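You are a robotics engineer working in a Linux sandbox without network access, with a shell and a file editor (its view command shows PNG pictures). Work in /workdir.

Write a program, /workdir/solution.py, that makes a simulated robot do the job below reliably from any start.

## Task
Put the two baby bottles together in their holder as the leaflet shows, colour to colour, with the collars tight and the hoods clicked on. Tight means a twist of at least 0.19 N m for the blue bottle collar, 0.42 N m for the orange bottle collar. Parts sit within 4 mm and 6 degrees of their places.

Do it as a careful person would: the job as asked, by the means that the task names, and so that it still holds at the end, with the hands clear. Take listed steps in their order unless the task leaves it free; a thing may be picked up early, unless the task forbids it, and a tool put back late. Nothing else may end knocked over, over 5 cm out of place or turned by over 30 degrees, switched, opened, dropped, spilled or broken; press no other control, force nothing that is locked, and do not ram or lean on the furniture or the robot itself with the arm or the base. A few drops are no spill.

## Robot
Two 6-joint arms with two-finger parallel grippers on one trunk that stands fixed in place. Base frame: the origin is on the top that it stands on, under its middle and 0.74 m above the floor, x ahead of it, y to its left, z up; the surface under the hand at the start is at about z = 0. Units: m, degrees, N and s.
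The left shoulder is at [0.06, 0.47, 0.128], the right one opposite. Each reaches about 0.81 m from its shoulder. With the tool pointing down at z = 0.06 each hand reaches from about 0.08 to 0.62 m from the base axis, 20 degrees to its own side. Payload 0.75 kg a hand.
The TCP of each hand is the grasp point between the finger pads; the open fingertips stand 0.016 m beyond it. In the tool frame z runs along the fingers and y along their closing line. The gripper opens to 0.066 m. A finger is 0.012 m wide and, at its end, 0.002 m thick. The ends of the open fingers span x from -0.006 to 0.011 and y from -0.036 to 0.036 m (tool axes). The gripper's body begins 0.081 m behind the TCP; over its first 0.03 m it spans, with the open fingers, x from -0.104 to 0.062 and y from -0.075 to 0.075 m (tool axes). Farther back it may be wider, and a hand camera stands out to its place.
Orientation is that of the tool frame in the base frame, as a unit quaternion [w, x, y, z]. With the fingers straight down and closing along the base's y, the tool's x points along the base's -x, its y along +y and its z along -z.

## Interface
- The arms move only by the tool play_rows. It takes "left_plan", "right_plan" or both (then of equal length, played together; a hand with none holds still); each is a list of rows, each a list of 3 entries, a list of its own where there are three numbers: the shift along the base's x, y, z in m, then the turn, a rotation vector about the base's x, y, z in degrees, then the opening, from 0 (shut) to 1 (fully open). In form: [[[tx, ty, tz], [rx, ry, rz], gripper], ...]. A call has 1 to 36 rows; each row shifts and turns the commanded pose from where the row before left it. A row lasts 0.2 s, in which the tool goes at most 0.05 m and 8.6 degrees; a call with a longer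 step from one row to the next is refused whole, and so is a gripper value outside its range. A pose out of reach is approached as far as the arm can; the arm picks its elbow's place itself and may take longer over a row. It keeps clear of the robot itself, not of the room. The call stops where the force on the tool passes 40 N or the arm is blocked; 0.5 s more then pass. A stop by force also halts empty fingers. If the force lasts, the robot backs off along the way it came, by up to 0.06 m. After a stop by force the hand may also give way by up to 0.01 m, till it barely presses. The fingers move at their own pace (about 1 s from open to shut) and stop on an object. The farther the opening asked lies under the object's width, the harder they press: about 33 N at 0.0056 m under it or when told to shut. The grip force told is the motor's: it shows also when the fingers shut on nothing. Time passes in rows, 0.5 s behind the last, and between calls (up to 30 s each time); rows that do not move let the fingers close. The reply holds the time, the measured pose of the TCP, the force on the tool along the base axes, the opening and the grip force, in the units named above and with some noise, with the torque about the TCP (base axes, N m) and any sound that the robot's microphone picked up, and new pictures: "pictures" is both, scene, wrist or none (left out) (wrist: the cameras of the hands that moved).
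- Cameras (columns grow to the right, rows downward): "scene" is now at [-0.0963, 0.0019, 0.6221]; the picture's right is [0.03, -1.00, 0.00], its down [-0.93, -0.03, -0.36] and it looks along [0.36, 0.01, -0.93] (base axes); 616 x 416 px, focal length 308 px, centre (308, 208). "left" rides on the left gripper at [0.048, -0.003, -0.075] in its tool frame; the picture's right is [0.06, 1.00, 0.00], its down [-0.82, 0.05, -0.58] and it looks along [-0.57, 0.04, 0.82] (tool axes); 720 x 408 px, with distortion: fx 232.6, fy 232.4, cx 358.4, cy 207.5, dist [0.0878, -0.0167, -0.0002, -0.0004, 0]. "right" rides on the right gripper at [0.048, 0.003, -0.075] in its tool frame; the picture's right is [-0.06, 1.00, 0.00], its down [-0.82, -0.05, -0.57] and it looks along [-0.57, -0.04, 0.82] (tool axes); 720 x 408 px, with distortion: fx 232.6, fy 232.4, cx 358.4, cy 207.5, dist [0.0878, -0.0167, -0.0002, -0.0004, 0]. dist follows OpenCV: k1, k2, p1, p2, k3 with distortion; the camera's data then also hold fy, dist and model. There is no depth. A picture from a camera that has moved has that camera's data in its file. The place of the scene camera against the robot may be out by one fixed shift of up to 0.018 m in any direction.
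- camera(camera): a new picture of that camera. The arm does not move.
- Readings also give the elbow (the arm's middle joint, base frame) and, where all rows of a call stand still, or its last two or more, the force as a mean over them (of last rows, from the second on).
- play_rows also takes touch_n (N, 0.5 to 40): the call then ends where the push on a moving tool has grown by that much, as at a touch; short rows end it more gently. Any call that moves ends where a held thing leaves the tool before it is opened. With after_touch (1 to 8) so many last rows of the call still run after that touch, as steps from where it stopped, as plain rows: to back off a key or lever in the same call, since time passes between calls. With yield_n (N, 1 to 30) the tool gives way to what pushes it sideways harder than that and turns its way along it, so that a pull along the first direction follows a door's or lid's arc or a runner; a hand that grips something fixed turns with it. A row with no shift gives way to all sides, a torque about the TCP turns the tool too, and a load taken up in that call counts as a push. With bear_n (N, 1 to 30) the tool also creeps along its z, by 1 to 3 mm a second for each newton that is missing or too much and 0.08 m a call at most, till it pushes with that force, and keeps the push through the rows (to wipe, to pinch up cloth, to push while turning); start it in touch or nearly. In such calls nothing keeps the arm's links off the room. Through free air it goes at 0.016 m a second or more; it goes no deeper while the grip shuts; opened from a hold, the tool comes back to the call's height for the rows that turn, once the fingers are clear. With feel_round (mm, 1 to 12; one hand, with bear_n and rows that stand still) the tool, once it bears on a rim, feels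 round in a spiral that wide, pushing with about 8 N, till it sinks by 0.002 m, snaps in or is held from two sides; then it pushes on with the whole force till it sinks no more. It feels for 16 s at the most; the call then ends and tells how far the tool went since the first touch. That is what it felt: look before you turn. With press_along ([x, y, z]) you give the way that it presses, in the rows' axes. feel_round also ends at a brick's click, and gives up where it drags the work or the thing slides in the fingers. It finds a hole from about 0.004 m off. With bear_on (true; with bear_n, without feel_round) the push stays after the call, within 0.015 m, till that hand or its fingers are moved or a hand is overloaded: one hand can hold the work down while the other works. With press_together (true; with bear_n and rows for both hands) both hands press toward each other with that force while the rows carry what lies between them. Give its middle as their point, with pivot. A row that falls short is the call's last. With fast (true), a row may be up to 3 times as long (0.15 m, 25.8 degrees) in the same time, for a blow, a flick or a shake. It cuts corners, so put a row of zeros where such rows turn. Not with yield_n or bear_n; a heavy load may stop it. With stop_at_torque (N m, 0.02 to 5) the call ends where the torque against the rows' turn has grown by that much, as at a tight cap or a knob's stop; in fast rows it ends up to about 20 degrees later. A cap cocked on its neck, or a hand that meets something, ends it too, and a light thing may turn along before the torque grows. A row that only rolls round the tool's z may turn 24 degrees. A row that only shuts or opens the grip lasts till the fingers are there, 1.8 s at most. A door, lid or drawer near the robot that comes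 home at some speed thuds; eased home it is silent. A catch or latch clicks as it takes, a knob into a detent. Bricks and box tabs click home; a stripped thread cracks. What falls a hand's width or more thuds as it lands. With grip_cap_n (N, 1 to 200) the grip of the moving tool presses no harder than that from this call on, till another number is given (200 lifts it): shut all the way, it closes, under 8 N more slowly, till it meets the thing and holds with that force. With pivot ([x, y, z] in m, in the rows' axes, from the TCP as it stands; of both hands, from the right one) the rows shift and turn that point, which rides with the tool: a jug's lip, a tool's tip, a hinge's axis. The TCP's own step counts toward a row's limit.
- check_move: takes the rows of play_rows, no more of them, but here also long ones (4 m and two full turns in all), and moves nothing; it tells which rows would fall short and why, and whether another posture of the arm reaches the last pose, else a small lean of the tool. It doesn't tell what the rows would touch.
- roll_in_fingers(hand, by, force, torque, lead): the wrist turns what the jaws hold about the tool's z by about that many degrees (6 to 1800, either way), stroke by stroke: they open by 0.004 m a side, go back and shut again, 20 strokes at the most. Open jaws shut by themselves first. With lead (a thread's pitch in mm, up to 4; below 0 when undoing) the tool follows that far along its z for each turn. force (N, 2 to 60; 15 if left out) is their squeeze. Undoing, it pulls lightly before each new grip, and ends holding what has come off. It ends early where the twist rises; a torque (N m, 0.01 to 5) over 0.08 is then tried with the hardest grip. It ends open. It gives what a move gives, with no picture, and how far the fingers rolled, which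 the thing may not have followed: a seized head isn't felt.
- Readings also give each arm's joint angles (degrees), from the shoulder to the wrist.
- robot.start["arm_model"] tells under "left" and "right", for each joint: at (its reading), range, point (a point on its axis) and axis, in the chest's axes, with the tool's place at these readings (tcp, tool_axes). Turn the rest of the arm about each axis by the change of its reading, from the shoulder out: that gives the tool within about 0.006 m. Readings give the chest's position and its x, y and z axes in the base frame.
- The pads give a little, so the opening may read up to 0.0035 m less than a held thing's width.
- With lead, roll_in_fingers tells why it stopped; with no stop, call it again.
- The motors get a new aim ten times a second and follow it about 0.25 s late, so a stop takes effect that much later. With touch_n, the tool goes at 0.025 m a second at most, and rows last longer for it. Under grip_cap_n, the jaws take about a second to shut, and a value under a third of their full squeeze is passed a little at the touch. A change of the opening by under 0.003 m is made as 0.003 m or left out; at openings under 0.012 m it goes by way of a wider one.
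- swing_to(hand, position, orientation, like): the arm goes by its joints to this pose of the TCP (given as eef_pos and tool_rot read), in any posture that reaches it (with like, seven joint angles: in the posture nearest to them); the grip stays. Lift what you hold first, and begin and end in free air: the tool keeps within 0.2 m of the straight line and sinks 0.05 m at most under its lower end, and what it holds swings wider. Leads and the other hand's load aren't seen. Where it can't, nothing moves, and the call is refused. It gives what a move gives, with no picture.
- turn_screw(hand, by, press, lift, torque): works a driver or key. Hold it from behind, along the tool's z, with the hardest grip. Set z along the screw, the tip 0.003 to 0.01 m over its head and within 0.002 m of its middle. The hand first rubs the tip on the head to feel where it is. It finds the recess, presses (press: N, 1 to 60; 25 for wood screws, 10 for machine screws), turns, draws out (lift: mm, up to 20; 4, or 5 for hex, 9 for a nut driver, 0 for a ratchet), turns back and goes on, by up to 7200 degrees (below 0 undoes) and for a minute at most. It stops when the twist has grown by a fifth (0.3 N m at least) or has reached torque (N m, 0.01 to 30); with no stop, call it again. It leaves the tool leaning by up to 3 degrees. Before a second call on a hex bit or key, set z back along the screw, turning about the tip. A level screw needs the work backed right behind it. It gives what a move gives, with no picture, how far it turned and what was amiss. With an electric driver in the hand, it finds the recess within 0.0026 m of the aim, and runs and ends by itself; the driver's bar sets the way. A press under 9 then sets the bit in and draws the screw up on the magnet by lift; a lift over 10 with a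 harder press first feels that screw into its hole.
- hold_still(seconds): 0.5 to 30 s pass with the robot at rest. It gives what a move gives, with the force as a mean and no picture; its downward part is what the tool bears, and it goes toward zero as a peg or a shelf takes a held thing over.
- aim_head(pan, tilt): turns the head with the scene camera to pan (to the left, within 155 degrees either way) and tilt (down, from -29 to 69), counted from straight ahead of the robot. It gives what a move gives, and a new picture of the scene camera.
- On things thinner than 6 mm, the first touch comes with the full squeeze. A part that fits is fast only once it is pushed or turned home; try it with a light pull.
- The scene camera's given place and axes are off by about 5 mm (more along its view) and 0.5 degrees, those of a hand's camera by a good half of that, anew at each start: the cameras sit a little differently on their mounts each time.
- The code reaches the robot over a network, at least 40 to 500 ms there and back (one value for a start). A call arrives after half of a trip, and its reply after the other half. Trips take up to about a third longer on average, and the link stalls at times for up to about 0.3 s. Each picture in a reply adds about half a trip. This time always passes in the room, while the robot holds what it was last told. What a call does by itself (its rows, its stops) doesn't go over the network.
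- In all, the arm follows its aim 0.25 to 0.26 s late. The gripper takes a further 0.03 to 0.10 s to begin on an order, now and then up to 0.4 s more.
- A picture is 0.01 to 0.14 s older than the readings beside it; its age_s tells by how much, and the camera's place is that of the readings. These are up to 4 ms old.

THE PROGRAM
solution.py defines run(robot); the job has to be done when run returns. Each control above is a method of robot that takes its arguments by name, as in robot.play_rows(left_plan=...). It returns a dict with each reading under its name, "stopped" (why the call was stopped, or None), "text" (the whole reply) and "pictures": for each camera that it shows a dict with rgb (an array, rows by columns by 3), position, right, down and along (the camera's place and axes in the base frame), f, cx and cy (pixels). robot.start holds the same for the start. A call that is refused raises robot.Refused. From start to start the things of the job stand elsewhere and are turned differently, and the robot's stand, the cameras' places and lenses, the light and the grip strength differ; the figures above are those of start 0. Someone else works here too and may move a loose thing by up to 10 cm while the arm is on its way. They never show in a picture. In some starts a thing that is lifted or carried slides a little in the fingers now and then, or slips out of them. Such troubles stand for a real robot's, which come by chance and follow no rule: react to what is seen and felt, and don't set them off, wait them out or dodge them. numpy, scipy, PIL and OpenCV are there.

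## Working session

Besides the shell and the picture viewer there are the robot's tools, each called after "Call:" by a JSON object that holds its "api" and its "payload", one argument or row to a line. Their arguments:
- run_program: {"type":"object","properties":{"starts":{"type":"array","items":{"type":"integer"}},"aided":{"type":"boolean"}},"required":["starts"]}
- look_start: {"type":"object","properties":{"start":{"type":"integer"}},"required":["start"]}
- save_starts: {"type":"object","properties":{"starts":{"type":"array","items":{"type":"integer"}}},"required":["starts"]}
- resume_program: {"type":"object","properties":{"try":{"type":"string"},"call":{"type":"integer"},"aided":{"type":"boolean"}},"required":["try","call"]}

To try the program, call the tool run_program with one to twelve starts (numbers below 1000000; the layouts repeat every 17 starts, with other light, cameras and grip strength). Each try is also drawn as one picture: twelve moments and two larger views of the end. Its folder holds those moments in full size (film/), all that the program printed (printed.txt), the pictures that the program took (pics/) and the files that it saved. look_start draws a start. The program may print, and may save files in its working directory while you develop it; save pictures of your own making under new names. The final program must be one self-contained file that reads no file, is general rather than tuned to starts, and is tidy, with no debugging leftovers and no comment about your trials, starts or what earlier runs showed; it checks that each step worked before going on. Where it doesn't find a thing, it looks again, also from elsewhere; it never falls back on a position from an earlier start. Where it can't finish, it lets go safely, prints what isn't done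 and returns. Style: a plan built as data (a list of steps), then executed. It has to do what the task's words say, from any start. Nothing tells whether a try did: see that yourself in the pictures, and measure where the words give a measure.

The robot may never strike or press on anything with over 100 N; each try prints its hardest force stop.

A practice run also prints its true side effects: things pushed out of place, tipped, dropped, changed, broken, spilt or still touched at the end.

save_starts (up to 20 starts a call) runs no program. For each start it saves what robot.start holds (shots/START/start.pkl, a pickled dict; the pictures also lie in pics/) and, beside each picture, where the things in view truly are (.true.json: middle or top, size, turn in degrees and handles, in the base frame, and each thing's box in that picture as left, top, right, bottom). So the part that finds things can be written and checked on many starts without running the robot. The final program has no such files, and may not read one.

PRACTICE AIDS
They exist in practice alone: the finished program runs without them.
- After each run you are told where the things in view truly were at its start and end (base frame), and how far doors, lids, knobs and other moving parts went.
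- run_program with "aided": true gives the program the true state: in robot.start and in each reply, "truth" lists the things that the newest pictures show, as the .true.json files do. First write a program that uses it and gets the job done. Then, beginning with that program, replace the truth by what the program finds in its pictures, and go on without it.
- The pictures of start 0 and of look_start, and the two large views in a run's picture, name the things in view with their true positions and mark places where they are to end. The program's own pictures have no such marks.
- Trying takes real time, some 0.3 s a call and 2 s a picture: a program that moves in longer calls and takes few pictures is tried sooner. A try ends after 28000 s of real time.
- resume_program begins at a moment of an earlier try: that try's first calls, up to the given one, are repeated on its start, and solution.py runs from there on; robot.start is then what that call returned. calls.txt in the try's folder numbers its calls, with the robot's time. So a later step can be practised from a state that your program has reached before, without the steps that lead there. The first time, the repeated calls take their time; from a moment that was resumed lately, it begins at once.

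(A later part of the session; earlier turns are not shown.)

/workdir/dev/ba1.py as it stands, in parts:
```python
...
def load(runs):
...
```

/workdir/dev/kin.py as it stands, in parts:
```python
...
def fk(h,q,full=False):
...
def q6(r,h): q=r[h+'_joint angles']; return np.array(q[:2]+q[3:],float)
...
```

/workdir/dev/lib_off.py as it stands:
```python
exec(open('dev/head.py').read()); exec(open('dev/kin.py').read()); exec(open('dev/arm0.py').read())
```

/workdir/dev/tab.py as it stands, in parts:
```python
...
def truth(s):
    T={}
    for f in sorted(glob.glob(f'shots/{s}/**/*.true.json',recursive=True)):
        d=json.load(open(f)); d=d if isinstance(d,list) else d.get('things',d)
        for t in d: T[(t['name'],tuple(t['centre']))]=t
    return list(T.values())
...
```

View /workdir/tmp/m1.png

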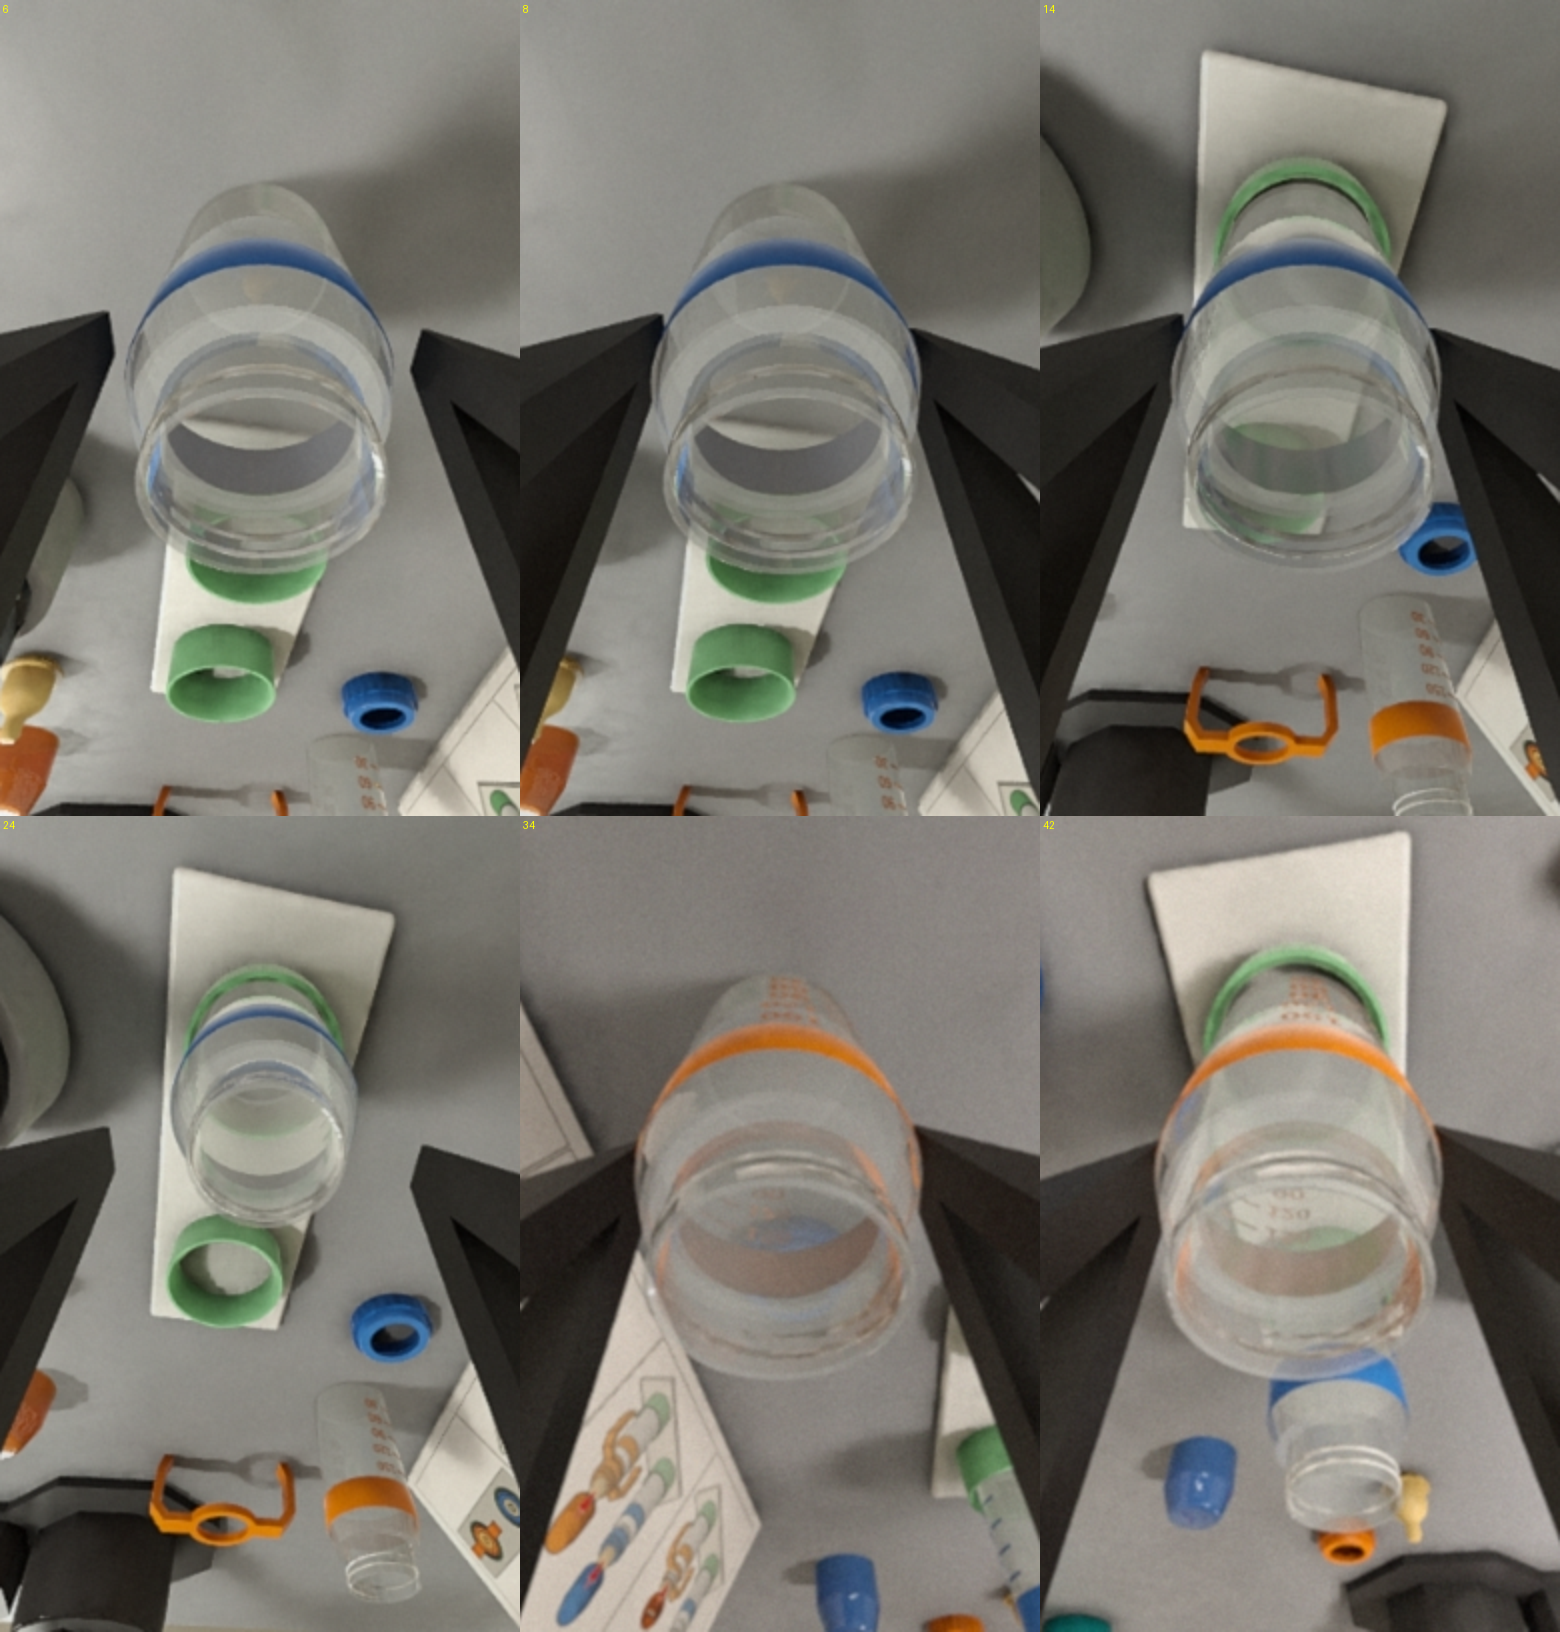

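View /workdir/tmp/m.png

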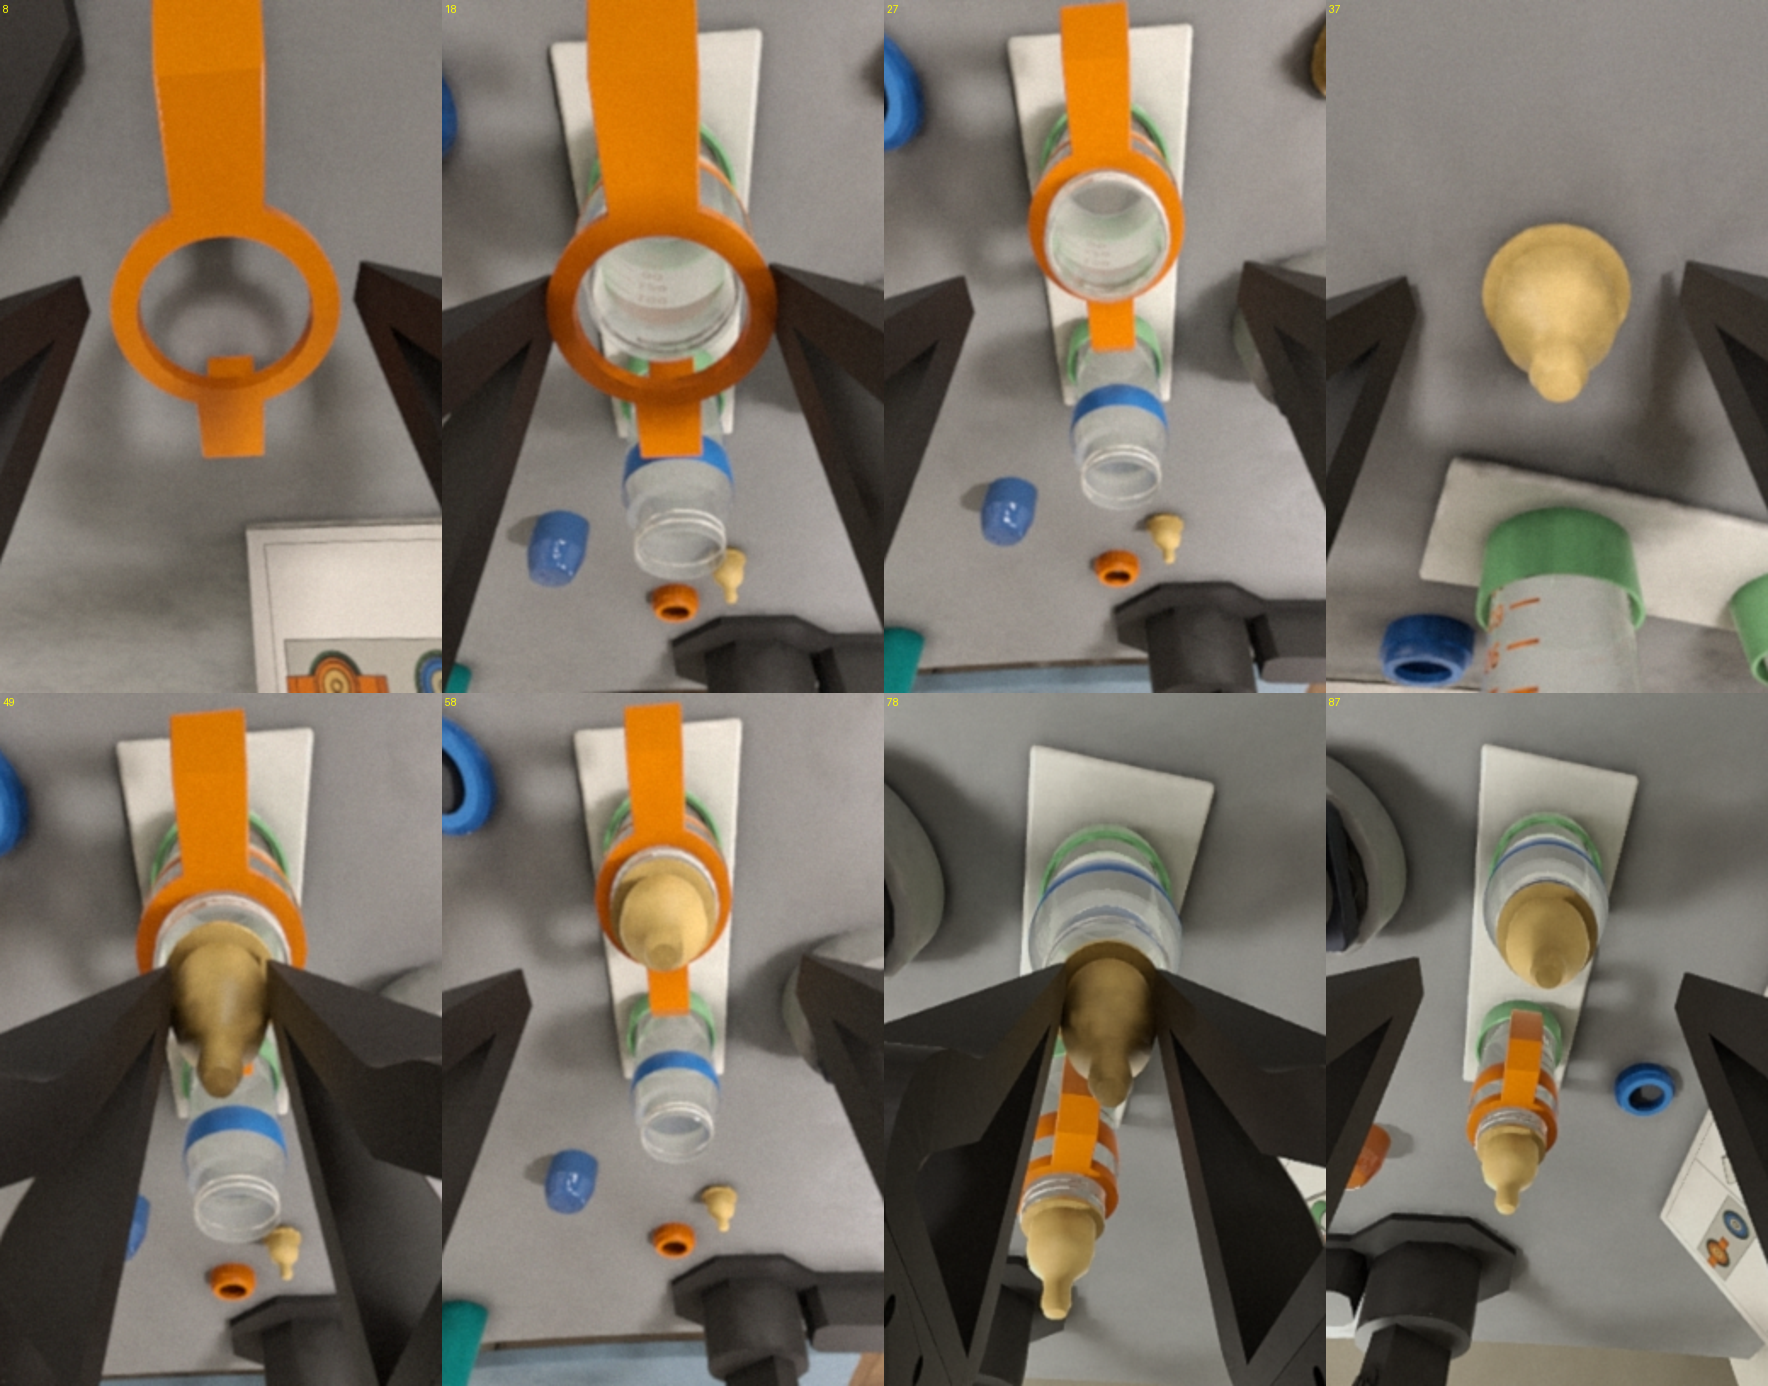

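```bash
cd /workdir && python3 - <<'EOF'
exec(open('dev/lib_off.py').read())
import sys; sys.path.insert(0,'dev')
from tab import truth
for s in range(0,17,2):
    r=pickle.load(open(f'shots/{s}/start.pkl','rb'))
    o=[]
    for h in ('left','right'):
        p,R=fk(h,q6(r,h)); c=r['pictures'][h]
        o+=[(np.array(r[h+'_eef_pos'])-p)*1000,(np.array(c['position'])-p)@R*1000,np.array(c['along'])@R*100]
    print(s,r['chest position'],*o,r['head pan, tilt'],r['pictures']['scene']['position'])
print(truth(3)); print({k:v for k,v in c.items() if k!='rgb'}); print({k:v for k,v in r['pictures']['scene'].items() if k!='rgb'}); print(r['arm_model']['left'])
EOF
cat dev/mont.py | head -20; python3 dev/mont.py shots/{1,4,7,9,11,13,14,15,16}/pics/000_scene.png -c 3
```

```text
0 [-0.0002, -0.0001, 0.1278] [0.04 0.08 0.34] [ 46.93  -3.49 -75.32] [-57.32   3.41  81.87] [-0.29  0.01  0.16] [ 47.64   2.99 -76.28] [-57.36  -3.43  81.84] [1.7, 68.8] [-0.1   0.    0.62]
2 [0.0001, 0.0, 0.1278] [ 0.38 -0.06  0.25] [ 46.52  -2.95 -75.3 ] [-57.44   3.54  81.78] [-0.05 -0.19 -0.41] [ 47.32   2.99 -75.92] [-57.38  -3.59  81.81] [1.4, 66.1] [-0.09  0.    0.63]
4 [0.0001, -0.0, 0.1281] [ 0.29 -0.05  0.17] [ 47.33  -2.1  -75.14] [-57.39   3.68  81.82] [-0.14  0.16 -0.58] [ 48.06   3.45 -75.78] [-57.33  -3.38  81.86] [10.1, 68.8] [-0.1   0.01  0.62]
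6 [0.0, -0.0, 0.1282] [0.49 0.26 0.24] [ 48.46  -3.   -75.02] [-57.62   3.76  81.65] [-0.2  -0.02 -0.06] [ 47.91   2.76 -76.1 ] [-57.51  -3.16  81.75] [-3.7, 64.8] [-0.09 -0.    0.63]
8 [0.0001, -0.0001, 0.128] [-0.2   0.34  0.11] [ 48.05  -1.87 -75.15] [-57.5    3.61  81.73] [ 0.08 -0.03  0.13] [ 47.77   2.96 -76.16] [-57.48  -3.46  81.76] [5.1, 68.8] [-0.1   0.01  0.62]
10 [-0.0, -0.0, 0.1281] [ 0.16 -0.09 -0.2 ] [ 48.05  -1.98 -74.91] [-57.5    3.35  81.74] [ 0.41 -0.54 -0.06] [ 47.66   2.73 -76.33] [-57.51  -3.65  81.72] [7.6, 63.3] [-0.09  0.01  0.63]
12 [-0.0, -0.0001, 0.1279] [ 0.12  0.03 -0.21] [ 46.6   -3.16 -74.83] [-57.28   3.65  81.89] [ 0.51 -0.02  0.29] [ 47.17   2.89 -76.18] [-57.41  -3.32  81.81] [-2.7, 62.7] [-0.09 -0.    0.63]
14 [0.0, -0.0002, 0.128] [0.28 0.03 0.13] [ 47.01  -3.59 -75.02] [-57.51   3.54  81.73] [-0.43  0.23 -0.15] [ 47.85   2.74 -75.91] [-57.42  -3.34  81.8 ] [10.6, 68.8] [-0.1   0.01  0.62]
16 [0.0, -0.0001, 0.128] [-0.   -0.26 -0.38] [ 46.84  -3.52 -74.61] [-57.3    3.5   81.88] [ 0.12 -0.06 -0.14] [ 47.07   2.5  -75.64] [-57.39  -3.58  81.81] [-3.5, 67.5] [-0.09 -0.    0.62]
[{'name': 'bottle holder', 'centre': [0.175, -0.029, 0.015], 'size': [0.23, 0.085, 0.03], 'yaw': 102.0, 'tilt': 0, 'foot_top_z': [0.0, 0.03], 'box': [270, 233, 357, 282]}, {'name': 'blue baby bottle', 'centre': [0.077, 0.231, 0.058], 'size': [0.054, 0.054, 0.115], 'yaw': -172.0, 'tilt': 0, 'foot_top_z': [0.0, 0.115], 'box': [188, 279, 225, 311]}, {'name': 'bottle teat', 'centre': [0.323, 0.273, 0.021], 'size': [0.038, 0.038, 0.041], 'yaw': -180.0, 'tilt': 0, 'foot_top_z': [0.0, 0.041], 'box': [206, 210, 218, 223]}, {'name': 'orange baby bottle', 'centre': [0.315, -0.087, 0.058], 'size': [0.054, 0.054, 0.115], 'yaw': 165.0, 'tilt': 0, 'foot_top_z': [0.0, 0.115],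 'box': [319, 186, 339, 220]}, {'name': 'bottle teat', 'centre': [0.208, 0.135, 0.021], 'size': [0.038, 0.038, 0.041], 'yaw': -7.0, 'tilt': 0, 'foot_top_z': [0.0, 0.041], 'box': [248, 242, 262, 255]}, {'name': 'orange handle ring', 'centre': [0.218, -0.243, 0.025], 'size': [0.114, 0.052, 0.05], 'yaw': 173.0, 'tilt': 0, 'foot_top_z': [0.0, 0.05], 'box': [378, 215, 398, 255]}, {'name': 'blue bottle collar', 'centre': [0.22, -0.464, 0.009], 'size': [0.05, 0.05, 0.017], 'yaw': -30.0, 'tilt': 0, 'foot_top_z': [0.0, 0.017], 'box': [446, 223, 466, 240]}, {'name': 'blue bottle hood', 'centre': [0.24, 0.274, 0.022], 'size': [0.05, 0.05, 0.044], 'yaw': 40.0, 'tilt': 0, 'foot_top_z': [0.0, 0.044], 'box': [196, 230, 217, 251]}, {'name': 'orange bottle collar', 'centre': [0.311, 0.102, 0.009], 'size': [0.05, 0.05, 0.017], 'yaw': 94.0, 'tilt': 0, 'foot_top_z': [0.0, 0.017], 'box': [259, 210, 276, 225]}, {'name': 'orange bottle hood', 'centre': [0.063, -0.21, 0.022], 'size': [0.05, 0.05, 0.044], 'yaw': 36.0, 'tilt': 0, 'foot_top_z': [0.0, 0.044], 'box': [376, 280, 399, 303]}, {'name': 'leaflet', 'centre': [0.491, -0.05, 0.133], 'size': [0.42, 0.193, 0.265], 'yaw': -97.0, 'tilt': 0, 'foot_top_z': [0.0, 0.265], 'box': [238, 91, 385, 196]}]
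{'position': array([ 0.29, -0.09,  0.29]), 'right': array([ 0.06,  1.  , -0.01]), 'down': array([ 0.82, -0.04,  0.57]), 'along': array([ 0.56, -0.04, -0.82]), 'f': 232.6, 'cx': 358.4, 'cy': 207.5, 'fy': 232.4, 'dist': array([ 0.09, -0.02, -0.  , -0.  ,  0.  ]), 'model': 'radial', 'age_s': 0.048}
{'position': array([-0.09, -0.  ,  0.62]), 'right': array([-0.06, -1.  ,  0.  ]), 'down': array([-0.92,  0.06, -0.38]), 'along': array([ 0.38, -0.02, -0.92]), 'f': 287.3, 'cx': 308.0, 'cy': 208.0, 'age_s': 0.031}
{'at': [42.41, 13.94, 0.0, 75.13, 0.13, 91.97, 42.13], 'range': [[-175.0, 175.0], [-104.0, 70.0], [0.0, 0.0], [2.0, 178.0], [-175.0, 175.0], [-105.0, 126.0], [-175.0, 175.0]], 'point': [[0.06, 0.47, -0.048], [0.06, 0.47, 0.0], [0.06, 0.47, 0.0], [0.156, 0.3823, 0.2769], [0.3037, 0.2474, 0.2801], [0.3775, 0.18, 0.2817], [0.3759, 0.1811, 0.177]], 'axis': [[0.0, 0.0, -1.0], [0.6745, 0.7383, 0.0], [0.0, 0.0, 0.0], [0.6745, 0.7383, 0.0], [-0.7382, 0.6744, -0.0162], [0.6745, 0.7383, -0.0023], [0.0149, -0.0105, 0.9998]], 'slides': [False, False, False, False, False, False, False], 'tcp': [0.3746, 0.182, 0.082], 'tool_axes': [[-0.9999, 0.0042, 0.0142], [0.0043, 0.9999, 0.0104], [-0.0142, 0.0105, -0.9998]]}
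import sys
from PIL import Image, ImageDraw
def mont(files,out,cols=2,scale=1,crop=None):
    ims=[]
    for f in files:
        im=Image.open(f).convert('RGB')
        if crop: im=im.crop(crop)
        if scale!=1: im=im.resize((int(im.width*scale),int(im.height*scale)),Image.LANCZOS)
        ImageDraw.Draw(im).text((3,3),'/'.join(f.split('/')[-3:]),fill=(255,255,0))
        ims.append(im)
    w=max(i.width for i in ims);h=max(i.height for i in ims)
    M=Image.new('RGB',(w*min(cols,len(ims)),h*((len(ims)+cols-1)//cols)))
    for k,i in enumerate(ims): M.paste(i,((k%cols)*w,(k//cols)*h))
    M.save(out)
if __name__=='__main__':
    import argparse
    a=argparse.ArgumentParser();a.add_argument('files',nargs='+');a.add_argument('-o',default='tmp/m.png');a.add_argument('-c',type=int,default=2);a.add_argument('-s',type=float,default=1);a.add_argument('-k',default=None)
    a=a.parse_args()
    mont(a.files,a.o,a.c,a.s,tuple(map(int,a.k.split(','))) if a.k else None)
```

View /workdir/tmp/m.png

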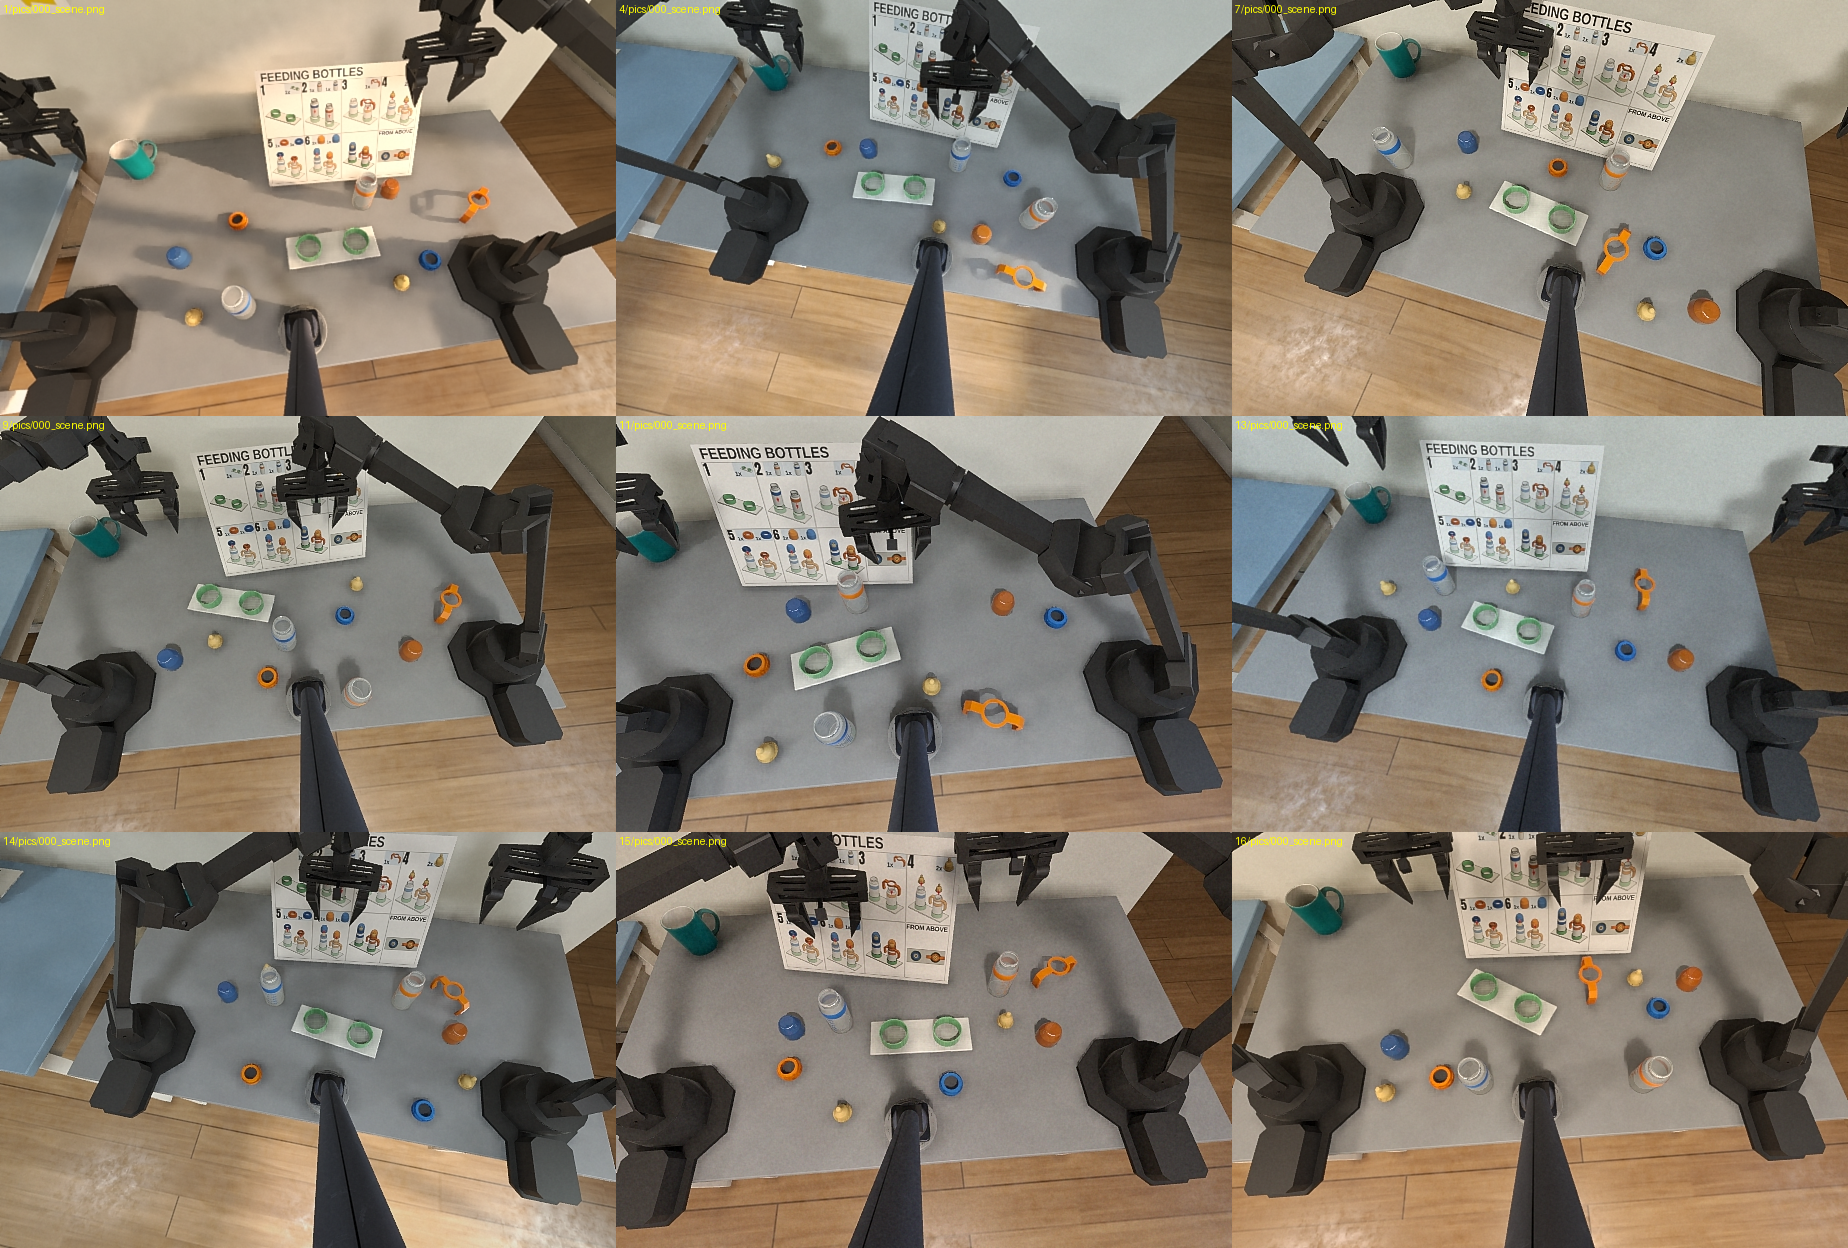

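Call:
{"api": "save_starts", "payload": {
  "starts": [17,18,19,20,21,22,23,24,25,26,27,28,29,30,31,32,33,34,35,36]
}}

```text
shots/17: start.pkl, pics/000_scene.true.json, pics/000_right.true.json, pics/000_left.true.json
shots/18: start.pkl, pics/000_scene.true.json, pics/000_right.true.json, pics/000_left.true.json
shots/19: start.pkl, pics/000_scene.true.json, pics/000_right.true.json, pics/000_left.true.json
shots/20: start.pkl, pics/000_scene.true.json, pics/000_right.true.json, pics/000_left.true.json
shots/21: start.pkl, pics/000_scene.true.json, pics/000_right.true.json, pics/000_left.true.json
shots/22: start.pkl, pics/000_scene.true.json, pics/000_right.true.json, pics/000_left.true.json
shots/23: start.pkl, pics/000_scene.true.json, pics/000_right.true.json, pics/000_left.true.json
shots/24: start.pkl, pics/000_scene.true.json, pics/000_right.true.json, pics/000_left.true.json
shots/25: start.pkl, pics/000_scene.true.json, pics/000_right.true.json, pics/000_left.true.json
shots/26: start.pkl, pics/000_scene.true.json, pics/000_right.true.json, pics/000_left.true.json
shots/27: start.pkl, pics/000_scene.true.json, pics/000_right.true.json, pics/000_left.true.json
shots/28: start.pkl, pics/000_scene.true.json, pics/000_right.true.json, pics/000_left.true.json
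shots/29: start.pkl, pics/000_scene.true.json, pics/000_right.true.json, pics/000_left.true.json
shots/30: start.pkl, pics/000_scene.true.json, pics/000_right.true.json, pics/000_left.true.json
shots/31: start.pkl, pics/000_scene.true.json, pics/000_right.true.json, pics/000_left.true.json
shots/32: start.pkl, pics/000_scene.true.json, pics/000_right.true.json, pics/000_left.true.json
shots/33: start.pkl, pics/000_scene.true.json, pics/000_right.true.json, pics/000_left.true.json
shots/34: start.pkl, pics/000_scene.true.json, pics/000_right.true.json, pics/000_left.true.json
shots/35: start.pkl, pics/000_scene.true.json, pics/000_right.true.json, pics/000_left.true.json
shots/36: start.pkl, pics/000_scene.true.json, pics/000_right.true.json, pics/000_left.true.json
```

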